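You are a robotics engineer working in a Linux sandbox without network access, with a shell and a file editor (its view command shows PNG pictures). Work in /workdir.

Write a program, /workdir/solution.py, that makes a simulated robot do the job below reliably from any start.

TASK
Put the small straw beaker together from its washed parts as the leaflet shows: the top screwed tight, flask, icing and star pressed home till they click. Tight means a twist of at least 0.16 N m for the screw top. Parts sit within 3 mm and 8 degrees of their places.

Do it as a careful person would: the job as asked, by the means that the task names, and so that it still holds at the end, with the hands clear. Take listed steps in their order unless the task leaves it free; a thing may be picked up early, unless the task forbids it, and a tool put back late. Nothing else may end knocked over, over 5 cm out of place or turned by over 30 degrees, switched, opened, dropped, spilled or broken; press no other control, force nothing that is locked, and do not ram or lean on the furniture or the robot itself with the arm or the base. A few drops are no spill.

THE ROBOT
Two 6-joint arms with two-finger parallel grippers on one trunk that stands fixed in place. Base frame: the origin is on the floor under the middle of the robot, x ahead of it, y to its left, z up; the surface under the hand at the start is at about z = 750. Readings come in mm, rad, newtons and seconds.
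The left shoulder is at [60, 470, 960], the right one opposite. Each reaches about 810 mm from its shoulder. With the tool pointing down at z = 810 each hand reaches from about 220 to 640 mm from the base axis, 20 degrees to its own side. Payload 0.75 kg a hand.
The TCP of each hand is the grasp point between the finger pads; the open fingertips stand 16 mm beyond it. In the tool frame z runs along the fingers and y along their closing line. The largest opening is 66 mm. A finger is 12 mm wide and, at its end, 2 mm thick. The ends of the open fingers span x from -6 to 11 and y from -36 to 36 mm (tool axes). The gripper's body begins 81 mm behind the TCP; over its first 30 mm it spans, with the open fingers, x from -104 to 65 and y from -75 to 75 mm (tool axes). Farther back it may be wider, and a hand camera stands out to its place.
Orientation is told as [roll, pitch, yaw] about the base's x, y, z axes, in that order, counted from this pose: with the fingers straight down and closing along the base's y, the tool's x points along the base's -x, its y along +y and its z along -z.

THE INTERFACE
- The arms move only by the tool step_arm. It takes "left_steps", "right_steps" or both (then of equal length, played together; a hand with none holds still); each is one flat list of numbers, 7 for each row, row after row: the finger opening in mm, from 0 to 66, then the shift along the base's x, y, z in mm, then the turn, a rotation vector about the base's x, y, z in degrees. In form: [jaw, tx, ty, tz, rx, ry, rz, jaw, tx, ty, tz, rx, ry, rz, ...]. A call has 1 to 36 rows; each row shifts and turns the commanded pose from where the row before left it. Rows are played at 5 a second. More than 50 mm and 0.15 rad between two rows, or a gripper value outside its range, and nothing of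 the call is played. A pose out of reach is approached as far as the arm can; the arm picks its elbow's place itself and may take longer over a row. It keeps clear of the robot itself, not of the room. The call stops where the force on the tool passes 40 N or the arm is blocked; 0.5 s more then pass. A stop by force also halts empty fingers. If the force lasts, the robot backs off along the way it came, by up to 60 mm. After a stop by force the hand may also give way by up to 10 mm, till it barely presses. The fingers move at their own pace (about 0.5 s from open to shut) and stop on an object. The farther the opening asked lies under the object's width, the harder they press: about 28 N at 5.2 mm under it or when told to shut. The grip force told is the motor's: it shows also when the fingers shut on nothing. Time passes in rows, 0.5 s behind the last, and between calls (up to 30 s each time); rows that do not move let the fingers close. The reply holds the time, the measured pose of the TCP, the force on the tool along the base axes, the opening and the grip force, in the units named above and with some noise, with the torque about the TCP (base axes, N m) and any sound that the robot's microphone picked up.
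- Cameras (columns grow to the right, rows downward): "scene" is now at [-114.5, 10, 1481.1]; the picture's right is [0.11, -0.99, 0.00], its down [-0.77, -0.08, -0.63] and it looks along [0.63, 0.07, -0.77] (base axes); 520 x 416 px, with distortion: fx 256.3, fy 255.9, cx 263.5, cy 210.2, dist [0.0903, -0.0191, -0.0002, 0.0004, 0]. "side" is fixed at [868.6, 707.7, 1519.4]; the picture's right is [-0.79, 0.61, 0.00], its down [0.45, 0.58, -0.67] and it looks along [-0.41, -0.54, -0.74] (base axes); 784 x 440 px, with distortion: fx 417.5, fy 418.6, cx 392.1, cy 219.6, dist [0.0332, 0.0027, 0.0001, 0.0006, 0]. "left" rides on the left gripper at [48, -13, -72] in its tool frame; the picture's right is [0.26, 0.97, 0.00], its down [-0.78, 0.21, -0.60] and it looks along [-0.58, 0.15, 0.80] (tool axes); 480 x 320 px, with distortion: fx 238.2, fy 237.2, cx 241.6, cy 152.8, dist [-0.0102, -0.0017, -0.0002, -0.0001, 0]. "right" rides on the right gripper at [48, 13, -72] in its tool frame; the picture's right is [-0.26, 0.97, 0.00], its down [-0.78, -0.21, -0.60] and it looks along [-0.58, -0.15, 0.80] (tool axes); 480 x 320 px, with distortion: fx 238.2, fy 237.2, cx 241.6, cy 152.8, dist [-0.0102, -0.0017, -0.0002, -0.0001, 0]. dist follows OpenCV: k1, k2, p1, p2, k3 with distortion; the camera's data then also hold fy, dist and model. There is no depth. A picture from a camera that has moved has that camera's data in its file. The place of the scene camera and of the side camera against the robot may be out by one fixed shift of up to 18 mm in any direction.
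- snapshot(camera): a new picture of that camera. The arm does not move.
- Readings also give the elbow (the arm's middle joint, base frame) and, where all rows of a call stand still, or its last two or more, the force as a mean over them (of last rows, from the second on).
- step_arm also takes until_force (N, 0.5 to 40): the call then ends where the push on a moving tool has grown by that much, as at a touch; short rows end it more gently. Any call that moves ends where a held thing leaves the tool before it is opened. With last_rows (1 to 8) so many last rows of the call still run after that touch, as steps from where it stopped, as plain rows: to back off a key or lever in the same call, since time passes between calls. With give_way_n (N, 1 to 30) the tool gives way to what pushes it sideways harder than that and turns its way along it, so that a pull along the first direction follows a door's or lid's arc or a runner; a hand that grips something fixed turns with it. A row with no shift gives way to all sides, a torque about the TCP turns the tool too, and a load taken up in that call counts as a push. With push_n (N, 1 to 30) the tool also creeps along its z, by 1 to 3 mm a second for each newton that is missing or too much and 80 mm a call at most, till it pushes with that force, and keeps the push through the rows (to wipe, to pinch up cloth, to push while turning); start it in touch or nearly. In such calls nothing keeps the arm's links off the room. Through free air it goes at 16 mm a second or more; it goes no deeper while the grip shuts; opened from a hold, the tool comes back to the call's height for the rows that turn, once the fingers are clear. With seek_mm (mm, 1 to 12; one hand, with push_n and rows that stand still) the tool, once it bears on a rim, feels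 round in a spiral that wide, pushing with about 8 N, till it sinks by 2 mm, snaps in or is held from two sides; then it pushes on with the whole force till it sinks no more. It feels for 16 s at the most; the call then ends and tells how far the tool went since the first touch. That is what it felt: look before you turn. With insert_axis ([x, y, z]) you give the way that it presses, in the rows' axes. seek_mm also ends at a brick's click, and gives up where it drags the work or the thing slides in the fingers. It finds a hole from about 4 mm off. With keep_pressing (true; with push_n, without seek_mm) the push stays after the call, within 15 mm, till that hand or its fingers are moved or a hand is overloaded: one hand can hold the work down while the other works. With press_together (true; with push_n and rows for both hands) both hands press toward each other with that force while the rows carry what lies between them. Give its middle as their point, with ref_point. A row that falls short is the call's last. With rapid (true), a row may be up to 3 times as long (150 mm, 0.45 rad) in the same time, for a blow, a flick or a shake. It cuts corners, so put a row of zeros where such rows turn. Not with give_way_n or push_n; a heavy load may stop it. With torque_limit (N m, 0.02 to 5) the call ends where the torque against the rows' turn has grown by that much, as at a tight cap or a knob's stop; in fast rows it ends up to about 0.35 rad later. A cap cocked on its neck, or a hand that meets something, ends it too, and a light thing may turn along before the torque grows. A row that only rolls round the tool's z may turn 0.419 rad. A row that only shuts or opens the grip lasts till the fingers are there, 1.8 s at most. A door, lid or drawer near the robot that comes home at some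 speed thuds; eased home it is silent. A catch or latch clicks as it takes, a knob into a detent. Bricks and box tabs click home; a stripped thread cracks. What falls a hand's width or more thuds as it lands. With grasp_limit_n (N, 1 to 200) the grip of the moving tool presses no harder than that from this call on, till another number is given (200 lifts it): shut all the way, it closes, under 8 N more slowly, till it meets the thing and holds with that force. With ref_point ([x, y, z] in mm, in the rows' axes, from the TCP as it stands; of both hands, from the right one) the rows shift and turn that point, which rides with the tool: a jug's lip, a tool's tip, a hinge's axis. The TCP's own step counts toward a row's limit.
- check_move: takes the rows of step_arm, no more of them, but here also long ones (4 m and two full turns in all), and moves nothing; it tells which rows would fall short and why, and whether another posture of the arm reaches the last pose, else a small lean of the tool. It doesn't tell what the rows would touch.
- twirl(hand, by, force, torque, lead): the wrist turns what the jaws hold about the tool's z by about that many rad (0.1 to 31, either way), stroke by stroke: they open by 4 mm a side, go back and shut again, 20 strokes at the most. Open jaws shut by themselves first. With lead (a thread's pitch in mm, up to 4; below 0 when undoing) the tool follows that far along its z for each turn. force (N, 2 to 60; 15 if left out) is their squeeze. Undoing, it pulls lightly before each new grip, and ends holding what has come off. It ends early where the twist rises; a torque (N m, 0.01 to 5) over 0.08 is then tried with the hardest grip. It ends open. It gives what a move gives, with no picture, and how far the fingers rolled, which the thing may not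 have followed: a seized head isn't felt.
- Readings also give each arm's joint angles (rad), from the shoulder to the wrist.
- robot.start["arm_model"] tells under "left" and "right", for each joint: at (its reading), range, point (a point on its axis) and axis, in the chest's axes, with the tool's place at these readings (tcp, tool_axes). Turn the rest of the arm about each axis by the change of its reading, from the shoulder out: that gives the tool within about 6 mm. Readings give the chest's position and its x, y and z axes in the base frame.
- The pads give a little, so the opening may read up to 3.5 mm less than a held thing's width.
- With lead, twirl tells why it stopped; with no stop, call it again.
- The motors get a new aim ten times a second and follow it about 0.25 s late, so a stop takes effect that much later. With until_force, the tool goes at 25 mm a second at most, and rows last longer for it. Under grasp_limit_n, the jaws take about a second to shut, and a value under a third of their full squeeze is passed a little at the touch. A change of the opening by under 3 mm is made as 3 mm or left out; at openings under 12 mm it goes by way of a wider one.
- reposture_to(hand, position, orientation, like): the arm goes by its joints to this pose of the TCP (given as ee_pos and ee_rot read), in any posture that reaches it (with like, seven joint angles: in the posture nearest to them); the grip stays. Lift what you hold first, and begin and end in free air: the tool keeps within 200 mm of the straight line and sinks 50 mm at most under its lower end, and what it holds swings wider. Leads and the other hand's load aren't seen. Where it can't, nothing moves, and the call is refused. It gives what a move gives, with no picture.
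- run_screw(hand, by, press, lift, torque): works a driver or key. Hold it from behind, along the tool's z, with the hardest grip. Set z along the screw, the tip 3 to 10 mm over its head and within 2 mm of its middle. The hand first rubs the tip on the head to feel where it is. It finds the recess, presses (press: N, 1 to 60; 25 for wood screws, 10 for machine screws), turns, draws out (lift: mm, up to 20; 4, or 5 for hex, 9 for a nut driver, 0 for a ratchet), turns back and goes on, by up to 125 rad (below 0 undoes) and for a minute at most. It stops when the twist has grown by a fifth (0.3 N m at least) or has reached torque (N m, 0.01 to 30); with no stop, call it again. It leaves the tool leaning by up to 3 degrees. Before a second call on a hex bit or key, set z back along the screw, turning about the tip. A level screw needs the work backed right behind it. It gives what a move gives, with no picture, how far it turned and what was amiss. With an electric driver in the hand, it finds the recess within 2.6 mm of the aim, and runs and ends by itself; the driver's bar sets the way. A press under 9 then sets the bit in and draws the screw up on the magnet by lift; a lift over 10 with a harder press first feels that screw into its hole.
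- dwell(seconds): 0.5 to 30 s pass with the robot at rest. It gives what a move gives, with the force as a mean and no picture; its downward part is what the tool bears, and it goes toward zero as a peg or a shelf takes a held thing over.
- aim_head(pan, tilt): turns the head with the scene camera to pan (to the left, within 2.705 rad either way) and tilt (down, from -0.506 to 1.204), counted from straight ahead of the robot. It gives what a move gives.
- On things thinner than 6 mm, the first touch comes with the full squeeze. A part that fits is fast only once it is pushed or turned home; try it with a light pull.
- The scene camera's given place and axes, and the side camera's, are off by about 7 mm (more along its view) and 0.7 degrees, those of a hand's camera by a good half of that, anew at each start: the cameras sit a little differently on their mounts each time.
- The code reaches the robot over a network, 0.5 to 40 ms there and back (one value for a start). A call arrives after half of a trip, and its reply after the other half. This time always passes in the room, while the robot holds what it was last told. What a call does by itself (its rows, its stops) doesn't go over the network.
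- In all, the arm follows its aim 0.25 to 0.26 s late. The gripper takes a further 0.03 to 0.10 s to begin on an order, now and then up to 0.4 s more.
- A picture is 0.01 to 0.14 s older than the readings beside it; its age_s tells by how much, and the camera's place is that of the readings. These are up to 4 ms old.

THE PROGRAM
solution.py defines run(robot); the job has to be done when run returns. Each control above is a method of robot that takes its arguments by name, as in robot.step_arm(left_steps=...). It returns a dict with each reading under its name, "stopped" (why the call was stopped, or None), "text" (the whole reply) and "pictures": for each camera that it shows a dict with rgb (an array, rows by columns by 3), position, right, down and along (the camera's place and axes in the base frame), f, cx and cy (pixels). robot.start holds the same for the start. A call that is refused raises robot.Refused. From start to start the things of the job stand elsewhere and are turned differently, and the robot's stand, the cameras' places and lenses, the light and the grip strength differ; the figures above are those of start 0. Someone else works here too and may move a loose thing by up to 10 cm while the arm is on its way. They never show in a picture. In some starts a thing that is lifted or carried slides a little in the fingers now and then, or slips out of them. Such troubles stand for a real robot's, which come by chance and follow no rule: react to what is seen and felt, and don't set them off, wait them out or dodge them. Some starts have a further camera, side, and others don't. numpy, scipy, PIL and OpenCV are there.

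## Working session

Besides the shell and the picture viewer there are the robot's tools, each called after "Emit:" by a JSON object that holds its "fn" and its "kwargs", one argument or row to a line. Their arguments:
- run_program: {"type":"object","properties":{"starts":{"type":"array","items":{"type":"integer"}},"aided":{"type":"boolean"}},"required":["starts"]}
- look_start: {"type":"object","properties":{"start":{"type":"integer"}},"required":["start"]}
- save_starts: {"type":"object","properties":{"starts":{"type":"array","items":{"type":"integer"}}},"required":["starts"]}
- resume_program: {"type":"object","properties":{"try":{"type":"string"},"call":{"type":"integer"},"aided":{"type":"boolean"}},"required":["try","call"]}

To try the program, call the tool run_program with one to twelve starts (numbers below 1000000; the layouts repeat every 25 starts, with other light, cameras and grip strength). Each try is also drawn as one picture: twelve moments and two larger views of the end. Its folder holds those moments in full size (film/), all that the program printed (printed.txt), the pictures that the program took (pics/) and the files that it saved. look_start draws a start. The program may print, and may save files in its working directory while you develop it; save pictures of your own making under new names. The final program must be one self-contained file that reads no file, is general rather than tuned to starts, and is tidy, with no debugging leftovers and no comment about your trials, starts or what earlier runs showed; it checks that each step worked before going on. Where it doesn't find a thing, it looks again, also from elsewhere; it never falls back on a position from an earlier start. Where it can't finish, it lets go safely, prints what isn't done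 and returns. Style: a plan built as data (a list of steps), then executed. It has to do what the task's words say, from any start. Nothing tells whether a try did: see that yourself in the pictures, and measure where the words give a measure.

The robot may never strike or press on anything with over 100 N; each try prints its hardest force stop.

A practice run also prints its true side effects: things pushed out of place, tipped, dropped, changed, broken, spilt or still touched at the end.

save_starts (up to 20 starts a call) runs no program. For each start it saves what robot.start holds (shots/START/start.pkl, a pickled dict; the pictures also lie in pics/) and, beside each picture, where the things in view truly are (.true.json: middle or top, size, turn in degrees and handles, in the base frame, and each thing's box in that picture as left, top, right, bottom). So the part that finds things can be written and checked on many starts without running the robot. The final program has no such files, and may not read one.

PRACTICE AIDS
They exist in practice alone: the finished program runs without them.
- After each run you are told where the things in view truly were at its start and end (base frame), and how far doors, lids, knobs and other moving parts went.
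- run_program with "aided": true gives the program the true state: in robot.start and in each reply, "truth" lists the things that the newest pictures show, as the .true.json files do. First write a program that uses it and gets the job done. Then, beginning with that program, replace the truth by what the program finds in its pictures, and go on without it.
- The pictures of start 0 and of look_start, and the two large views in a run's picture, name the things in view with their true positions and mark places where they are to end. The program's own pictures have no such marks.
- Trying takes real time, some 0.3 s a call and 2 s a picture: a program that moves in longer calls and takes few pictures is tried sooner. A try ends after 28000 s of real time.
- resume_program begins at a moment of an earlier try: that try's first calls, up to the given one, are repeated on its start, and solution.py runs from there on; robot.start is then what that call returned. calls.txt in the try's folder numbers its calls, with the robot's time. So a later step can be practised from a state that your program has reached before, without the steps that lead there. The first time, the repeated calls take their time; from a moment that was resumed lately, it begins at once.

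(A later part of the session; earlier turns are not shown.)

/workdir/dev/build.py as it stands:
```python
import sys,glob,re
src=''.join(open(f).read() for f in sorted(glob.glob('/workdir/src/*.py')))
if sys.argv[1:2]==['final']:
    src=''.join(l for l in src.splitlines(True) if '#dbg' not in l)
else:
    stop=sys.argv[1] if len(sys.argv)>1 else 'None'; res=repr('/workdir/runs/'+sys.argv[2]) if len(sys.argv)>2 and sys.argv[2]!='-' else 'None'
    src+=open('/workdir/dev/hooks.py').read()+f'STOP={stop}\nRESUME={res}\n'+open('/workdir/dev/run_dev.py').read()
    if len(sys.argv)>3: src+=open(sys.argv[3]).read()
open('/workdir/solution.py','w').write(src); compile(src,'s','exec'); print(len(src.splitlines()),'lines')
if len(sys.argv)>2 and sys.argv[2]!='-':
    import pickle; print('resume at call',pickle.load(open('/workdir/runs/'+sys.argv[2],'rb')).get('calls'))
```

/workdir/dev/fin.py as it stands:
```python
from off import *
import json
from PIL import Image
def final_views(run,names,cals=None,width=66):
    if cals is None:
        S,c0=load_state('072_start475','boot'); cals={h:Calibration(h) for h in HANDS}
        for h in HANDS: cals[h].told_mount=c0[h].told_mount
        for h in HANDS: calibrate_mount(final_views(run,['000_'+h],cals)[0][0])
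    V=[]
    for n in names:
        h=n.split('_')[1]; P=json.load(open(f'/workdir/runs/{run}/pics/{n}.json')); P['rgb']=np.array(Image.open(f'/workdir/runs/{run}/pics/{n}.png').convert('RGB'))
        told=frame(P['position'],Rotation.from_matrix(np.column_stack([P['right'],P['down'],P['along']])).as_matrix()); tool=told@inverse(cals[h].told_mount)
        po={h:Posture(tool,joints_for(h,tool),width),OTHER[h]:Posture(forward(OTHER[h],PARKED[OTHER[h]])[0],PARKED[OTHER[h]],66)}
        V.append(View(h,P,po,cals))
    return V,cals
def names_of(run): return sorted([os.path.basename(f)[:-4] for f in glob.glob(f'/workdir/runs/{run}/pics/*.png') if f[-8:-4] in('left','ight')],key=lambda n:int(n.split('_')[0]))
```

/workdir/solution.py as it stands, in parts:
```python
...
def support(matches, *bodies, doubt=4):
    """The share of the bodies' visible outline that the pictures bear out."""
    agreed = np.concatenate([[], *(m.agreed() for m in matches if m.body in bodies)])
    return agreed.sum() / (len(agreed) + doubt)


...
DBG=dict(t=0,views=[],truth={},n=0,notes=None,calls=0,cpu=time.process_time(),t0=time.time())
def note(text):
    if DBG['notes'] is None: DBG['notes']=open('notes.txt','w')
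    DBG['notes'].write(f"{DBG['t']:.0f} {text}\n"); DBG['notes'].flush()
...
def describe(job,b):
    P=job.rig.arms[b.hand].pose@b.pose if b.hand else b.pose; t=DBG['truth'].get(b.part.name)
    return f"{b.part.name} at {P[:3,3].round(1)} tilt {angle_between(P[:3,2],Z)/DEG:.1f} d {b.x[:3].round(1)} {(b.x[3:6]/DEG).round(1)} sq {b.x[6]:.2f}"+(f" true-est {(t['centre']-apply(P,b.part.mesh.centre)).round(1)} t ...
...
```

View /workdir/view/a.png

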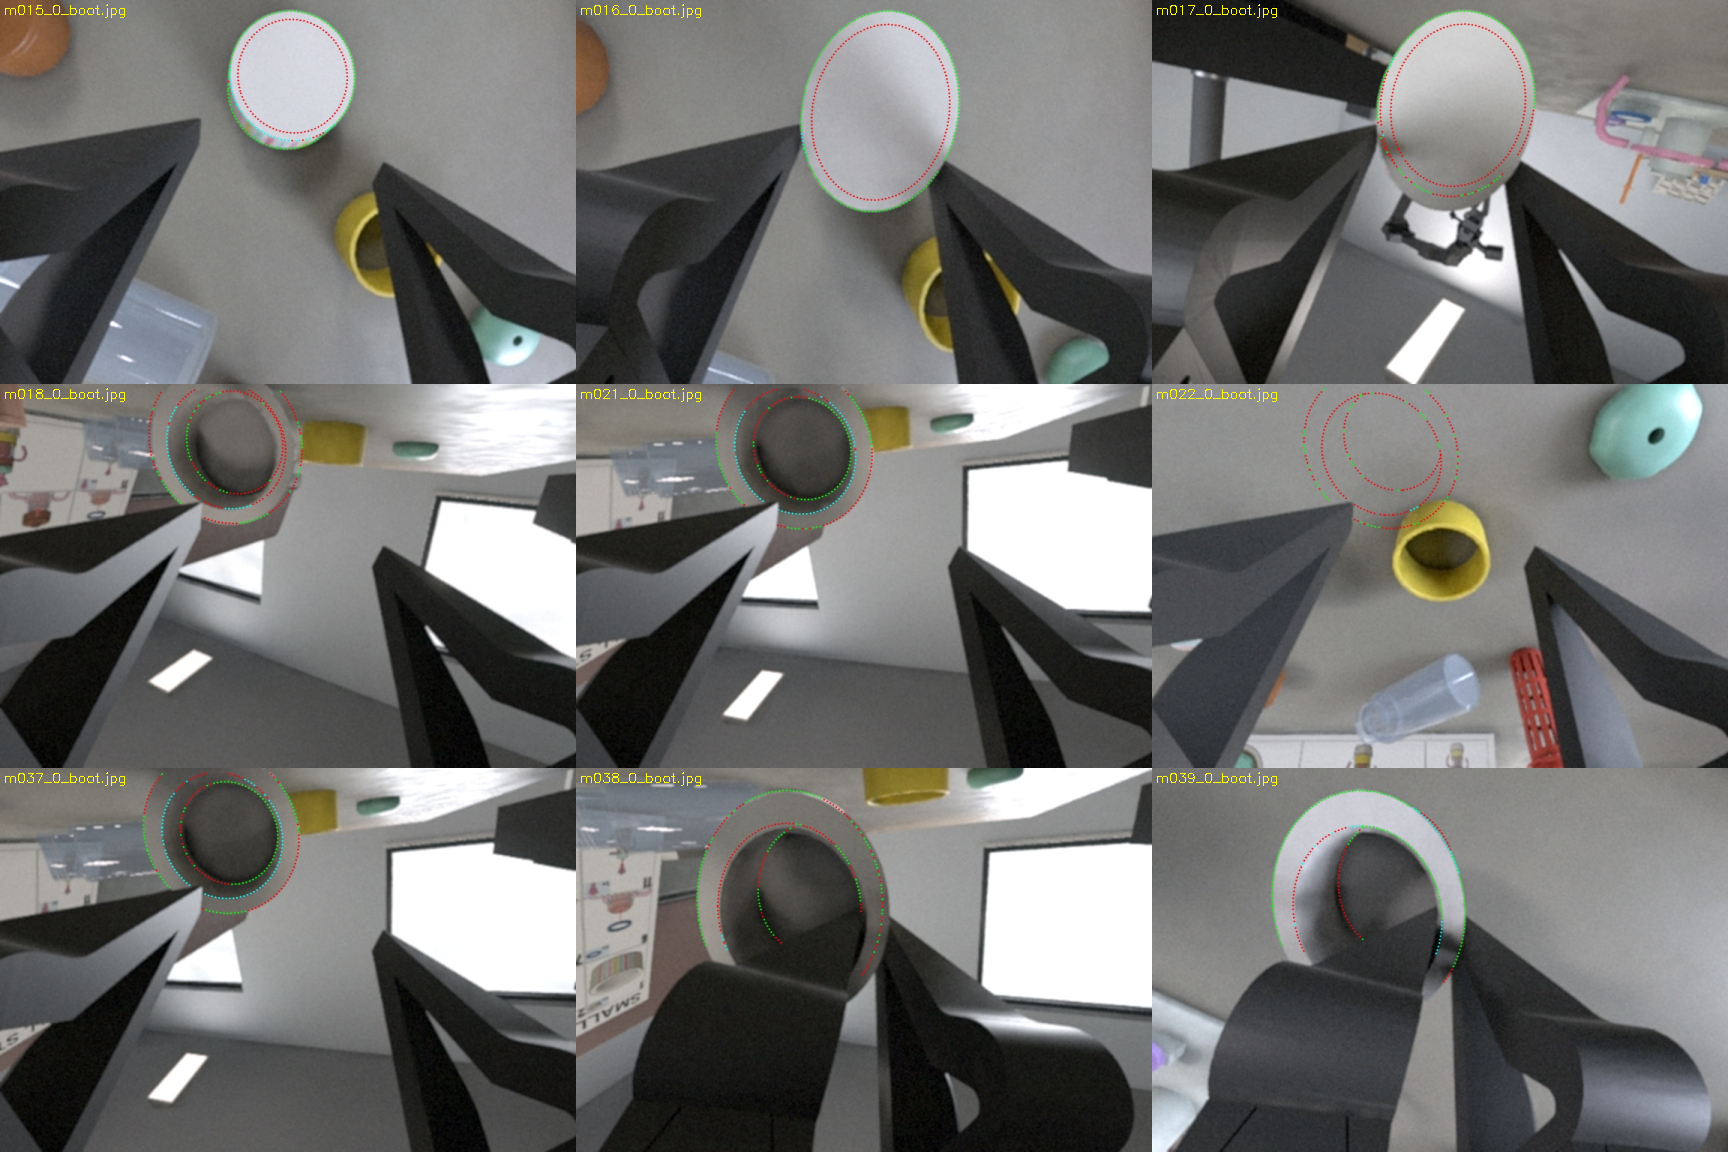

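```bash
cd /workdir; cat > dev/x_somepeek.py <<'E'

_peek=peek
def peek(job,hand,tag):
    if tag in ('pushed','crown'): _peek(job,hand,tag)
def sketch(job,views,matches,bodies):
    for b in [b for b in bodies if b.part.name not in list(job.built)[1:-1]]: note(f"  m{DBG['n']:03d} {support(matches,b):.2f} {describe(job,b)}")
    if len(bodies)>2: note('  parts '+' '.join(f"{b.part.name} {support(matches,b):.2f} {b.x[:3].round(1)}" for b in bodies if b.part.name in list(job.built)[1:]))
E
cat > dev/t24.py <<'E'
from fin import *
# dry run of the new routines against a robot that goes where it is told
import pyflakes
E
python dev/build.py final && python dev/tidy.py; python -m pyflakes solution.py 2>&1 | head; awk 'length>135' solution.py; grep -n -A32 "def pinch" src/g_job.py | grep -v '#dbg'; python dev/build.py None - dev/x_somepeek.py; rm dev/t24.py
```

```text
2500 lines
once: ['run', '__post_init__']
undefined: set()
long []
dbg []
python3.13: No module named pyflakes
558:    def pinch(self, arm, tool, move):
559-        """Takes the seal by the top of its wall, with the corner of one fingertip inside it."""
560-        grip, wall = move.hold.grip, apply(inverse(move.hold.pose), move.hold.grip.pad) - PINCH * Z
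561-        self.things["seal"] = Body(move.part, tool @ move.hold.pose)
562-        rotation = swing(self.things["seal"].pose[:3, 2], Z) @ tool[:3, :3]
563-        outward, seal = rotation[:, 1], self.look_at_seal(arm)
564-        deep = frame(-rotation @ grip.pad, rotation)
565-        if abs(seal[2, 3] - TABLE - ON_BOARD["seal"][2, 3]) < 3 and angle_between(seal[:3, 2], Z) < 4 * DEG:
566-            self.widen_gap(arm, shifted(deep, apply(seal, wall * Z)), grip.pad)
567-        arm.jaw = 9
568-        for _ in range(2):
569-            arm.glide(shifted(deep, apply(seal, wall) + 7 * Z), -Z, grip.pad, within=1.2)
570-            seal = self.look_at_seal(arm)
571-            goal = shifted(deep, apply(seal, wall) + (arm.posture.width / 2 + SEAL_BORE - grip.closing) * outward)
572-            sunk = self.slide_into_gap(arm, goal, grip.pad)
574-            if sunk:
575-                arm.set_jaw(0)
577-                break
578-            arm.glide(shifted(goal, 9 * Z), Z, grip.pad, within=2, pace=4)
579-        if not 1 < arm.posture.width < 5:
580-            raise Setback("the fingers missed")
581-
582-    def pick(self, step):
583-        """Takes up the step's part, or one that is in its way; gives the move."""
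584-        move, tool = self.approach(step)
585-        arm, part = move.arm, move.part
586-        (self.pinch if move.hold.grip.corner else self.close_on)(arm, tool, move)
587-        arm.held, arm.hold = Body(part, inverse(arm.pose) @ self.things.pop(part.name).pose, HELD, arm.hand), move.hold
588-        self.lift(arm)
589-        self.rig.clicks = self.presses = 0
590-        self.look_in_hand(arm)
2634 lines
```

Emit:
{"fn": "run_program", "kwargs": {
  "starts": [527,529,545,530,531,532,533,535,536,538,540,542],
  "aided": true
}}

```text
start 527: the program ran to its end; ended at 1776 s after 1551 calls; force stops 0; side effects: none; picture: runs/076_start527/film.png
truly, at the start (base frame, mm): striped boot middle [506.0, 286.0, 767.0], turned 8.0 degrees; grip band middle [498.0, 465.0, 766.0], turned 176.0 degrees; handle collar middle [583.0, -108.0, 786.0], turned 14.0 degrees; fruit sieve middle [444.0, 390.0, 801.0], turned 8.0 degrees; seal ring middle [464.0, 20.0, 774.0], turned -105.0 degrees; straw middle [498.0, -185.0, 828.0], turned -105.0 degrees; carrying loop middle [440.0, -71.0, 774.0], turned -105.0 degrees; small flask middle [753.0, 549.0, 776.0], turned 22.0 degrees; screw top middle [448.0, 178.0, 770.0], turned -48.0 degrees; icing dome middle [467.0, 566.0, 759.0], turned 109.0 degrees; small star cap middle [521.0, 25.0, 765.0], turned 61.0 degrees; drying board middle [479.0, -82.0, 791.0], turned -105.0 degrees; leaflet middle [710.0, 258.0, 883.0], turned -90.0 degrees
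truly, at the end (base frame, mm): striped boot middle [300.0, -4.0, 767.0], turned -12.0 degrees; grip band middle [300.0, -4.0, 801.0], turned 155.0 degrees; handle collar middle [300.0, -4.0, 837.0], turned 6.0 degrees; fruit sieve middle [300.0, -4.0, 845.0], turned -96.0 degrees; seal ring middle [299.0, -4.0, 894.0], turned -152.0 degrees; straw middle [300.0, -4.0, 876.0], turned -88.0 degrees; carrying loop middle [277.0, -6.0, 903.0], turned -175.0 degrees; small flask middle [300.0, -4.0, 822.0], turned 62.0 degrees; screw top middle [300.0, -4.0, 893.0], turned -89.0 degrees; icing dome middle [300.0, -4.0, 915.0], turned -92.0 degrees; small star cap middle [300.0, -4.0, 953.0], turned 4.0 degrees
sieve: the left arm was stopped: stopped in row 6 (left hand): the held thing left the tool; the commanded pose is now the measured one
built 11 silent [] t 1776.3

start 529: the program ran to its end; ended at 1374 s after 1249 calls; force stops 0; side effects: none; picture: runs/076_start529/film.png
truly, at the start (base frame, mm): striped boot middle [416.0, 204.0, 767.0], turned -57.0 degrees; grip band middle [271.0, 310.0, 766.0], turned -5.0 degrees; handle collar middle [620.0, -186.0, 782.0], turned 87.0 degrees; fruit sieve middle [399.0, 396.0, 801.0], turned 165.0 degrees; seal ring middle [392.0, -51.0, 774.0], turned -91.0 degrees; straw middle [474.0, -242.0, 828.0], turned -91.0 degrees; carrying loop middle [390.0, -145.0, 774.0], turned -91.0 degrees; small flask middle [320.0, 563.0, 776.0], turned 79.0 degrees; screw top middle [308.0, 133.0, 770.0], turned 26.0 degrees; icing dome middle [454.0, 482.0, 759.0], turned 176.0 degrees; small star cap middle [432.0, 65.0, 757.0], turned -24.0 degrees; drying board middle [430.0, -147.0, 791.0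], turned -91.0 degrees; leaflet middle [686.0, 237.0, 883.0], turned -88.0 degrees
truly, at the end (base frame, mm): striped boot middle [290.0, 26.0, 767.0], turned -50.0 degrees; grip band middle [290.0, 26.0, 801.0], turned 12.0 degrees; handle collar middle [290.0, 26.0, 837.0], turned -176.0 degrees; fruit sieve middle [290.0, 26.0, 845.0], turned 46.0 degrees; seal ring middle [289.0, 27.0, 894.0], turned -95.0 degrees; carrying loop middle [266.0, 25.0, 903.0], turned -177.0 degrees; small flask middle [290.0, 26.0, 822.0], turned 56.0 degrees; screw top middle [290.0, 26.0, 893.0], turned -12.0 degrees; icing dome middle [290.0, 26.0, 915.0], turned 94.0 degrees; small star cap middle [290.0, 26.0, 953.0], turned 4.0 degrees; drying board middle [428.0, -146.0, 791.0], turned -90.0 degrees
sieve: the left arm was stopped: stopped in row 4 (left hand): the held thing left the tool; the commanded pose is now the measured one
built 11 silent [] t 1374.4

start 545: the program ran to its end; ended at 1608 s after 1393 calls; force stops 0; side effects: none; picture: runs/076_start545/film.png
truly, at the start (base frame, mm): striped boot middle [582.0, 293.0, 767.0], turned -19.0 degrees; grip band middle [346.0, 512.0, 766.0], turned 95.0 degrees; handle collar middle [669.0, -200.0, 782.0], turned -93.0 degrees; fruit sieve middle [631.0, 648.0, 801.0], turned -77.0 degrees; seal ring middle [487.0, 38.0, 774.0], turned -86.0 degrees; straw middle [586.0, -145.0, 828.0], turned -86.0 degrees; carrying loop middle [494.0, -56.0, 774.0], turned -86.0 degrees; small flask middle [349.0, 253.0, 776.0], turned -80.0 degrees; screw top middle [557.0, 166.0, 770.0], turned 17.0 degrees; icing dome middle [520.0, 510.0, 759.0], turned -93.0 degrees; small star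 cap middle [375.0, 56.0, 757.0], turned -150.0 degrees; drying board middle [534.0, -54.0, 791.0], turned -86.0 degrees; leaflet middle [779.0, 200.0, 883.0], turned -87.0 degrees
truly, at the end (base frame, mm): striped boot middle [287.0, -27.0, 767.0], turned -75.0 degrees; grip band middle [287.0, -26.0, 801.0], turned 102.0 degrees; handle collar middle [288.0, -26.0, 837.0], turned -5.0 degrees; fruit sieve middle [287.0, -27.0, 845.0], turned -160.0 degrees; seal ring middle [287.0, -27.0, 894.0], turned -80.0 degrees; carrying loop middle [264.0, -26.0, 903.0], turned 178.0 degrees; small flask middle [287.0, -27.0, 822.0], turned 58.0 degrees; screw top middle [287.0, -27.0, 893.0], turned -19.0 degrees; icing dome middle [287.0, -27.0, 915.0], turned -173.0 degrees; small star cap middle [287.0, -27.0, 953.0], turned -4.0 degrees
built 11 silent [] t 1607.8

start 530: the program ran to its end; ended at 1222 s after 707 calls; force stops 0; side effects: none; picture: runs/076_start530/film.png
truly, at the start (base frame, mm): striped boot middle [364.0, 74.0, 767.0], turned 17.0 degrees; grip band middle [452.0, 308.0, 766.0], turned 83.0 degrees; handle collar middle [614.0, -266.0, 782.0], turned 17.0 degrees; fruit sieve middle [475.0, 515.0, 801.0], turned 44.0 degrees; seal ring middle [513.0, -4.0, 774.0], turned -91.0 degrees; straw middle [594.0, -196.0, 828.0], turned -91.0 degrees; carrying loop middle [511.0, -98.0, 774.0], turned -91.0 degrees; small flask middle [484.0, 195.0, 776.0], turned -148.0 degrees; screw top middle [470.0, 81.0, 770.0], turned -76.0 degrees; icing dome middle [379.0, 397.0, 759.0], turned -166.0 degrees; small star cap middle [613.0, -120.0, 765.0], turned -89.0 degrees; drying board middle [551.0, -100.0, 791.0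], turned -91.0 degrees
truly, at the end (base frame, mm): striped boot middle [296.0, -2.0, 767.0], turned 23.0 degrees; grip band middle [289.0, 31.0, 816.0], turned -45.0 degrees; handle collar middle [614.0, -266.0, 782.0], turned 17.0 degrees; fruit sieve middle [475.0, 515.0, 801.0], turned 44.0 degrees; seal ring middle [513.0, -4.0, 774.0], turned -91.0 degrees; straw middle [594.0, -196.0, 828.0], turned -91.0 degrees; carrying loop middle [511.0, -98.0, 774.0], turned -91.0 degrees; small flask middle [287.0, 71.0, 800.0], turned -169.0 degrees; screw top middle [470.0, 81.0, 770.0], turned -76.0 degrees; icing dome middle [379.0, 397.0, 759.0], turned -166.0 degrees; small star cap middle [613.0, -120.0, 765.0], turned -89.0 degrees
flask: the flask is not home
flask: the flask is not home
band: the band is not seen in its place
band: the band is nowhere to be seen
band: the band is nowhere to be seen
band: the band is nowhere to be seen
band: the band is nowhere to be seen
band: the band is nowhere to be seen
band: the band is nowhere to be seen
built 2 silent ['flask'] t 1222.5

start 531: the program ran to its end; ended at 1549 s after 1325 calls; force stops 0; side effects: none; picture: runs/076_start531/film.png
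truly, at the start (base frame, mm): striped boot middle [339.0, 48.0, 767.0], turned -44.0 degrees; grip band middle [530.0, 342.0, 766.0], turned 63.0 degrees; handle collar middle [433.0, -223.0, 782.0], turned -92.0 degrees; fruit sieve middle [682.0, 515.0, 801.0], turned 5.0 degrees; seal ring middle [510.0, -45.0, 774.0], turned -90.0 degrees; straw middle [595.0, -235.0, 828.0], turned -90.0 degrees; carrying loop middle [510.0, -139.0, 774.0], turned -90.0 degrees; small flask middle [554.0, 69.0, 776.0], turned 163.0 degrees; screw top middle [459.0, 239.0, 770.0], turned -102.0 degrees; icing dome middle [438.0, 446.0, 759.0], turned -104.0 degrees; small star cap middle [686.0, -168.0, 757.0], turned 22.0 degrees; drying board middle [550.0, -140.0, 791.0], turned -90.0 degrees
truly, at the end (base frame, mm): striped boot middle [290.0, -10.0, 767.0], turned -28.0 degrees; grip band middle [291.0, -10.0, 801.0], turned 21.0 degrees; handle collar middle [291.0, -11.0, 837.0], turned 172.0 degrees; fruit sieve middle [290.0, -10.0, 845.0], turned -58.0 degrees; seal ring middle [290.0, -10.0, 894.0], turned -92.0 degrees; straw middle [290.0, -10.0, 876.0], turned -67.0 degrees; carrying loop middle [267.0, -7.0, 903.0], turned 170.0 degrees; small flask middle [290.0, -10.0, 822.0], turned 50.0 degrees; screw top middle [290.0, -10.0, 893.0], turned -121.0 degrees; icing dome middle [290.0, -10.0, 915.0], turned -121.0 degrees; small star cap middle [290.0, -10.0, 953.0], turned 173.0 degrees
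built 11 silent [] t 1549.1

start 532: the program ran to its end; ended at 1782 s after 1569 calls; force stops 0; side effects: none; picture: runs/076_start532/film.png
truly, at the start (base frame, mm): striped boot middle [628.0, 429.0, 767.0], turned 60.0 degrees; grip band middle [509.0, 353.0, 766.0], turned 103.0 degrees; handle collar middle [613.0, -332.0, 782.0], turned -164.0 degrees; fruit sieve middle [563.0, 592.0, 801.0], turned 83.0 degrees; seal ring middle [477.0, -12.0, 774.0], turned -96.0 degrees; straw middle [542.0, -210.0, 828.0], turned -96.0 degrees; carrying loop middle [467.0, -106.0, 774.0], turned -96.0 degrees; small flask middle [576.0, 200.0, 776.0], turned -98.0 degrees; screw top middle [479.0, 167.0, 770.0], turned -29.0 degrees; icing dome middle [282.0, 216.0, 759.0], turned -171.0 degrees; small star cap middle [513.0, -109.0, 765.0], turned 79.0 degrees; drying board middle [507.0, -111.0, 791.0], turned -96.0 degrees; leaflet middle [770.0, 98.0, 883.0], turned -81.0 degrees
truly, at the end (base frame, mm): striped boot middle [284.0, -20.0, 767.0], turned -24.0 degrees; grip band middle [285.0, -20.0, 801.0], turned 68.0 degrees; handle collar middle [284.0, -20.0, 837.0], turned 175.0 degrees; fruit sieve middle [284.0, -21.0, 845.0], turned 15.0 degrees; seal ring middle [284.0, -20.0, 894.0], turned -74.0 degrees; straw middle [284.0, -20.0, 875.0], turned -72.0 degrees; carrying loop middle [260.0, -18.0, 903.0], turned 176.0 degrees; small flask middle [284.0, -20.0, 822.0], turned 46.0 degrees; screw top middle [284.0, -20.0, 893.0], turned -72.0 degrees; icing dome middle [284.0, -20.0, 915.0], turned 103.0 degrees; small star cap middle [284.0, -20.0, 953.0], turned 176.0 degrees
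sieve: the beaker has been moved
top: the top did not go onto the seal
star: the fingers missed
built 11 silent [] t 1782.3

start 533: the program ran to its end; ended at 1336 s after 1197 calls; force stops 0; side effects: none; picture: runs/076_start533/film.png
truly, at the start (base frame, mm): striped boot middle [512.0, 182.0, 767.0], turned 13.0 degrees; grip band middle [400.0, 305.0, 766.0], turned -180.0 degrees; handle collar middle [456.0, -213.0, 782.0], turned 0.0 degrees; fruit sieve middle [504.0, 298.0, 801.0], turned 12.0 degrees; seal ring middle [461.0, 61.0, 774.0], turned -89.0 degrees; straw middle [549.0, -127.0, 828.0], turned -89.0 degrees; carrying loop middle [463.0, -33.0, 774.0], turned -89.0 degrees; small flask middle [346.0, 584.0, 776.0], turned -43.0 degrees; screw top middle [508.0, 464.0, 770.0], turned -27.0 degrees; icing dome middle [555.0, 630.0, 759.0], turned 73.0 degrees; small star cap middle [348.0, 9.0, 757.0], turned 13.0 degrees; drying board middle [503.0, -33.0, 791.0], turned -89.0 degrees; leaflet middle [728.0, 261.0, 883.0], turned -88.0 degrees
truly, at the end (base frame, mm): striped boot middle [298.0, -87.0, 767.0], turned -11.0 degrees; grip band middle [298.0, -87.0, 801.0], turned -144.0 degrees; handle collar middle [298.0, -88.0, 837.0], turned -165.0 degrees; fruit sieve middle [299.0, -87.0, 845.0], turned -86.0 degrees; seal ring middle [299.0, -87.0, 894.0], turned -77.0 degrees; straw middle [298.0, -87.0, 875.0], turned -72.0 degrees; carrying loop middle [276.0, -93.0, 902.0], turned -165.0 degrees; small flask middle [298.0, -87.0, 822.0], turned 72.0 degrees; screw top middle [298.0, -87.0, 892.0], turned 149.0 degrees; icing dome middle [298.0, -87.0, 914.0], turned -45.0 degrees; small star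 cap middle [298.0, -87.0, 952.0], turned -166.0 degrees
boot: the fingers missed
collar: the right arm was stopped: stopped in row 4 (right hand): the held thing left the tool; the commanded pose is now the measured one
built 11 silent [] t 1336.5

start 535: the program ran to its end; ended at 1566 s after 1351 calls; force stops 0; side effects: none; picture: runs/076_start535/film.png
truly, at the start (base frame, mm): striped boot middle [438.0, 216.0, 767.0], turned 163.0 degrees; grip band middle [387.0, 412.0, 766.0], turned 65.0 degrees; handle collar middle [690.0, -218.0, 782.0], turned 113.0 degrees; fruit sieve middle [562.0, 151.0, 801.0], turned -145.0 degrees; seal ring middle [510.0, -95.0, 774.0], turned -90.0 degrees; straw middle [595.0, -285.0, 828.0], turned -90.0 degrees; carrying loop middle [510.0, -189.0, 774.0], turned -90.0 degrees; small flask middle [540.0, 18.0, 776.0], turned 15.0 degrees; screw top middle [337.0, 119.0, 770.0], turned -162.0 degrees; icing dome middle [569.0, 407.0, 759.0], turned -169.0 degrees; small star cap middle [370.0, -76.0, 757.0], turned 97.0 degrees; leaflet middle [760.0, 213.0, 883.0], turned -80.0 degrees; drying board middle [550.0, -190.0, 791.0], turned -90.0 degrees
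truly, at the end (base frame, mm): striped boot middle [296.0, 19.0, 767.0], turned 157.0 degrees; grip band middle [296.0, 19.0, 801.0], turned 47.0 degrees; handle collar middle [296.0, 19.0, 837.0], turned 6.0 degrees; fruit sieve middle [296.0, 19.0, 845.0], turned 169.0 degrees; seal ring middle [296.0, 19.0, 894.0], turned -127.0 degrees; straw middle [296.0, 19.0, 876.0], turned -47.0 degrees; carrying loop middle [272.0, 18.0, 903.0], turned -177.0 degrees; small flask middle [296.0, 19.0, 822.0], turned -39.0 degrees; screw top middle [296.0, 19.0, 893.0], turned 114.0 degrees; icing dome middle [296.0, 19.0, 915.0], turned 157.0 degrees; small star cap middle [296.0, 19.0, 953.0], turned -175.0 degrees
built 11 silent [] t 1565.5

start 536: the program ran to its end; ended at 1344 s after 1217 calls; force stops 0; side effects: none; picture: runs/076_start536/film.png
truly, at the start (base frame, mm): striped boot middle [430.0, 114.0, 767.0], turned 22.0 degrees; grip band middle [283.0, 301.0, 766.0], turned -19.0 degrees; handle collar middle [336.0, -18.0, 782.0], turned 36.0 degrees; fruit sieve middle [693.0, 484.0, 801.0], turned -149.0 degrees; seal ring middle [441.0, -13.0, 774.0], turned -104.0 degrees; straw middle [478.0, -217.0, 828.0], turned -104.0 degrees; carrying loop middle [419.0, -104.0, 774.0], turned -104.0 degrees; small flask middle [592.0, 257.0, 776.0], turned 24.0 degrees; screw top middle [527.0, 442.0, 770.0], turned -139.0 degrees; icing dome middle [397.0, 327.0, 759.0], turned -132.0 degrees; small star cap middle [701.0, -221.0, 757.0], turned -30.0 degrees; drying board middle [457.0, -114.0, 791.0], turned -104.0 degrees; leaflet middle [779.0, 202.0, 883.0], turned -88.0 degrees
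truly, at the end (base frame, mm): striped boot middle [300.0, 77.0, 767.0], turned -16.0 degrees; grip band middle [301.0, 78.0, 801.0], turned -7.0 degrees; handle collar middle [301.0, 78.0, 837.0], turned 1.0 degrees; fruit sieve middle [301.0, 77.0, 845.0], turned 157.0 degrees; seal ring middle [301.0, 78.0, 894.0], turned -87.0 degrees; straw middle [300.0, 77.0, 875.0], turned -110.0 degrees; carrying loop middle [276.0, 77.0, 902.0], turned -179.0 degrees; small flask middle [300.0, 77.0, 822.0], turned 60.0 degrees; screw top middle [300.0, 77.0, 892.0], turned 106.0 degrees; icing dome middle [300.0, 77.0, 914.0], turned -175.0 degrees; small star cap middle [300.0, 77.0, 953.0], turned 180.0 degrees
built 11 silent [] t 1344.3

start 538: the program ran to its end; ended at 1490 s after 1303 calls; force stops 0; side effects: none; picture: runs/076_start538/film.png
truly, at the start (base frame, mm): striped boot middle [529.0, 227.0, 767.0], turned 64.0 degrees; grip band middle [494.0, 407.0, 766.0], turned 165.0 degrees; handle collar middle [377.0, 62.0, 782.0], turned 49.0 degrees; fruit sieve middle [424.0, 210.0, 801.0], turned 76.0 degrees; seal ring middle [443.0, -84.0, 774.0], turned -93.0 degrees; straw middle [518.0, -278.0, 828.0], turned -93.0 degrees; carrying loop middle [438.0, -178.0, 774.0], turned -93.0 degrees; small flask middle [530.0, 51.0, 776.0], turned 3.0 degrees; screw top middle [307.0, 247.0, 770.0], turned -99.0 degrees; icing dome middle [670.0, 489.0, 759.0], turned -174.0 degrees; small star cap middle [680.0, -208.0, 757.0], turned 92.0 degrees; drying board middle [478.0, -181.0, 791.0], turned -93.0 degrees
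truly, at the end (base frame, mm): striped boot middle [303.0, -72.0, 767.0], turned 41.0 degrees; grip band middle [303.0, -72.0, 801.0], turned 156.0 degrees; handle collar middle [303.0, -72.0, 837.0], turned -4.0 degrees; fruit sieve middle [303.0, -73.0, 845.0], turned 12.0 degrees; seal ring middle [302.0, -72.0, 894.0], turned -75.0 degrees; straw middle [303.0, -73.0, 875.0], turned -70.0 degrees; carrying loop middle [279.0, -70.0, 903.0], turned 175.0 degrees; small flask middle [303.0, -72.0, 822.0], turned 77.0 degrees; screw top middle [303.0, -72.0, 893.0], turned 135.0 degrees; icing dome middle [303.0, -72.0, 915.0], turned 106.0 degrees; small star cap middle [303.0, -72.0, 953.0], turned 174.0 degrees; drying board middle [476.0, -180.0, 791.0], turned -92.0 degrees
built 11 silent [] t 1489.6

start 540: the program ran to its end; ended at 1692 s after 1553 calls; force stops 0; side effects: none; picture: runs/076_start540/film.png
truly, at the start (base frame, mm): striped boot middle [480.0, 352.0, 767.0], turned 108.0 degrees; grip band middle [441.0, 524.0, 766.0], turned -12.0 degrees; handle collar middle [388.0, -121.0, 782.0], turned -66.0 degrees; fruit sieve middle [360.0, 113.0, 801.0], turned 123.0 degrees; seal ring middle [520.0, -30.0, 774.0], turned -91.0 degrees; straw middle [601.0, -222.0, 828.0], turned -91.0 degrees; carrying loop middle [518.0, -124.0, 774.0], turned -91.0 degrees; small flask middle [537.0, 223.0, 776.0], turned 83.0 degrees; screw top middle [436.0, 235.0, 770.0], turned 171.0 degrees; icing dome middle [343.0, 389.0, 759.0], turned -136.0 degrees; small star cap middle [538.0, 81.0, 757.0], turned -13.0 degrees; drying board middle [558.0, -126.0, 791.0], turned -91.0 degrees
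truly, at the end (base frame, mm): striped boot middle [302.0, 2.0, 767.0], turned 108.0 degrees; grip band middle [302.0, 1.0, 801.0], turned -25.0 degrees; handle collar middle [302.0, 1.0, 837.0], turned -14.0 degrees; fruit sieve middle [302.0, 1.0, 845.0], turned 119.0 degrees; seal ring middle [302.0, 2.0, 894.0], turned -88.0 degrees; straw middle [302.0, 1.0, 875.0], turned -54.0 degrees; carrying loop middle [279.0, 8.0, 903.0], turned 165.0 degrees; small flask middle [302.0, 2.0, 822.0], turned -138.0 degrees; screw top middle [302.0, 2.0, 892.0], turned 93.0 degrees; icing dome middle [302.0, 2.0, 914.0], turned 165.0 degrees; small star cap middle [302.0, 2.0, 953.0], turned -16.0 degrees
flask: the flask could not be made out in the fingers
star: the fingers missed
built 11 silent [] t 1692.3

start 542: the program ran to its end; ended at 1482 s after 1324 calls; force stops 0; side effects: none; picture: runs/076_start542/film.png
truly, at the start (base frame, mm): striped boot middle [552.0, 202.0, 767.0], turned 77.0 degrees; grip band middle [439.0, 276.0, 766.0], turned -71.0 degrees; handle collar middle [333.0, -71.0, 782.0], turned -105.0 degrees; fruit sieve middle [538.0, 404.0, 801.0], turned -115.0 degrees; seal ring middle [450.0, -30.0, 774.0], turned -95.0 degrees; straw middle [517.0, -227.0, 828.0], turned -95.0 degrees; carrying loop middle [441.0, -123.0, 774.0], turned -95.0 degrees; small flask middle [373.0, 98.0, 776.0], turned 16.0 degrees; screw top middle [543.0, 99.0, 770.0], turned 70.0 degrees; icing dome middle [600.0, 539.0, 759.0], turned -25.0 degrees; small star cap middle [679.0, -253.0, 757.0], turned 171.0 degrees; drying board middle [481.0, -128.0, 791.0], turned -95.0 degrees; leaflet middle [721.0, 100.0, 883.0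], turned -90.0 degrees
truly, at the end (base frame, mm): striped boot middle [297.0, -13.0, 767.0], turned 37.0 degrees; grip band middle [298.0, -12.0, 801.0], turned -44.0 degrees; handle collar middle [298.0, -13.0, 837.0], turned -173.0 degrees; fruit sieve middle [297.0, -12.0, 845.0], turned -179.0 degrees; seal ring middle [298.0, -13.0, 894.0], turned -122.0 degrees; straw middle [297.0, -13.0, 876.0], turned -57.0 degrees; carrying loop middle [274.0, -15.0, 903.0], turned -174.0 degrees; small flask middle [297.0, -13.0, 822.0], turned 46.0 degrees; screw top middle [297.0, -13.0, 893.0], turned 50.0 degrees; icing dome middle [297.0, -13.0, 915.0], turned -106.0 degrees; small star cap middle [297.0, -13.0, 953.0], turned -174.0 degrees
built 11 silent [] t 1482.3
```

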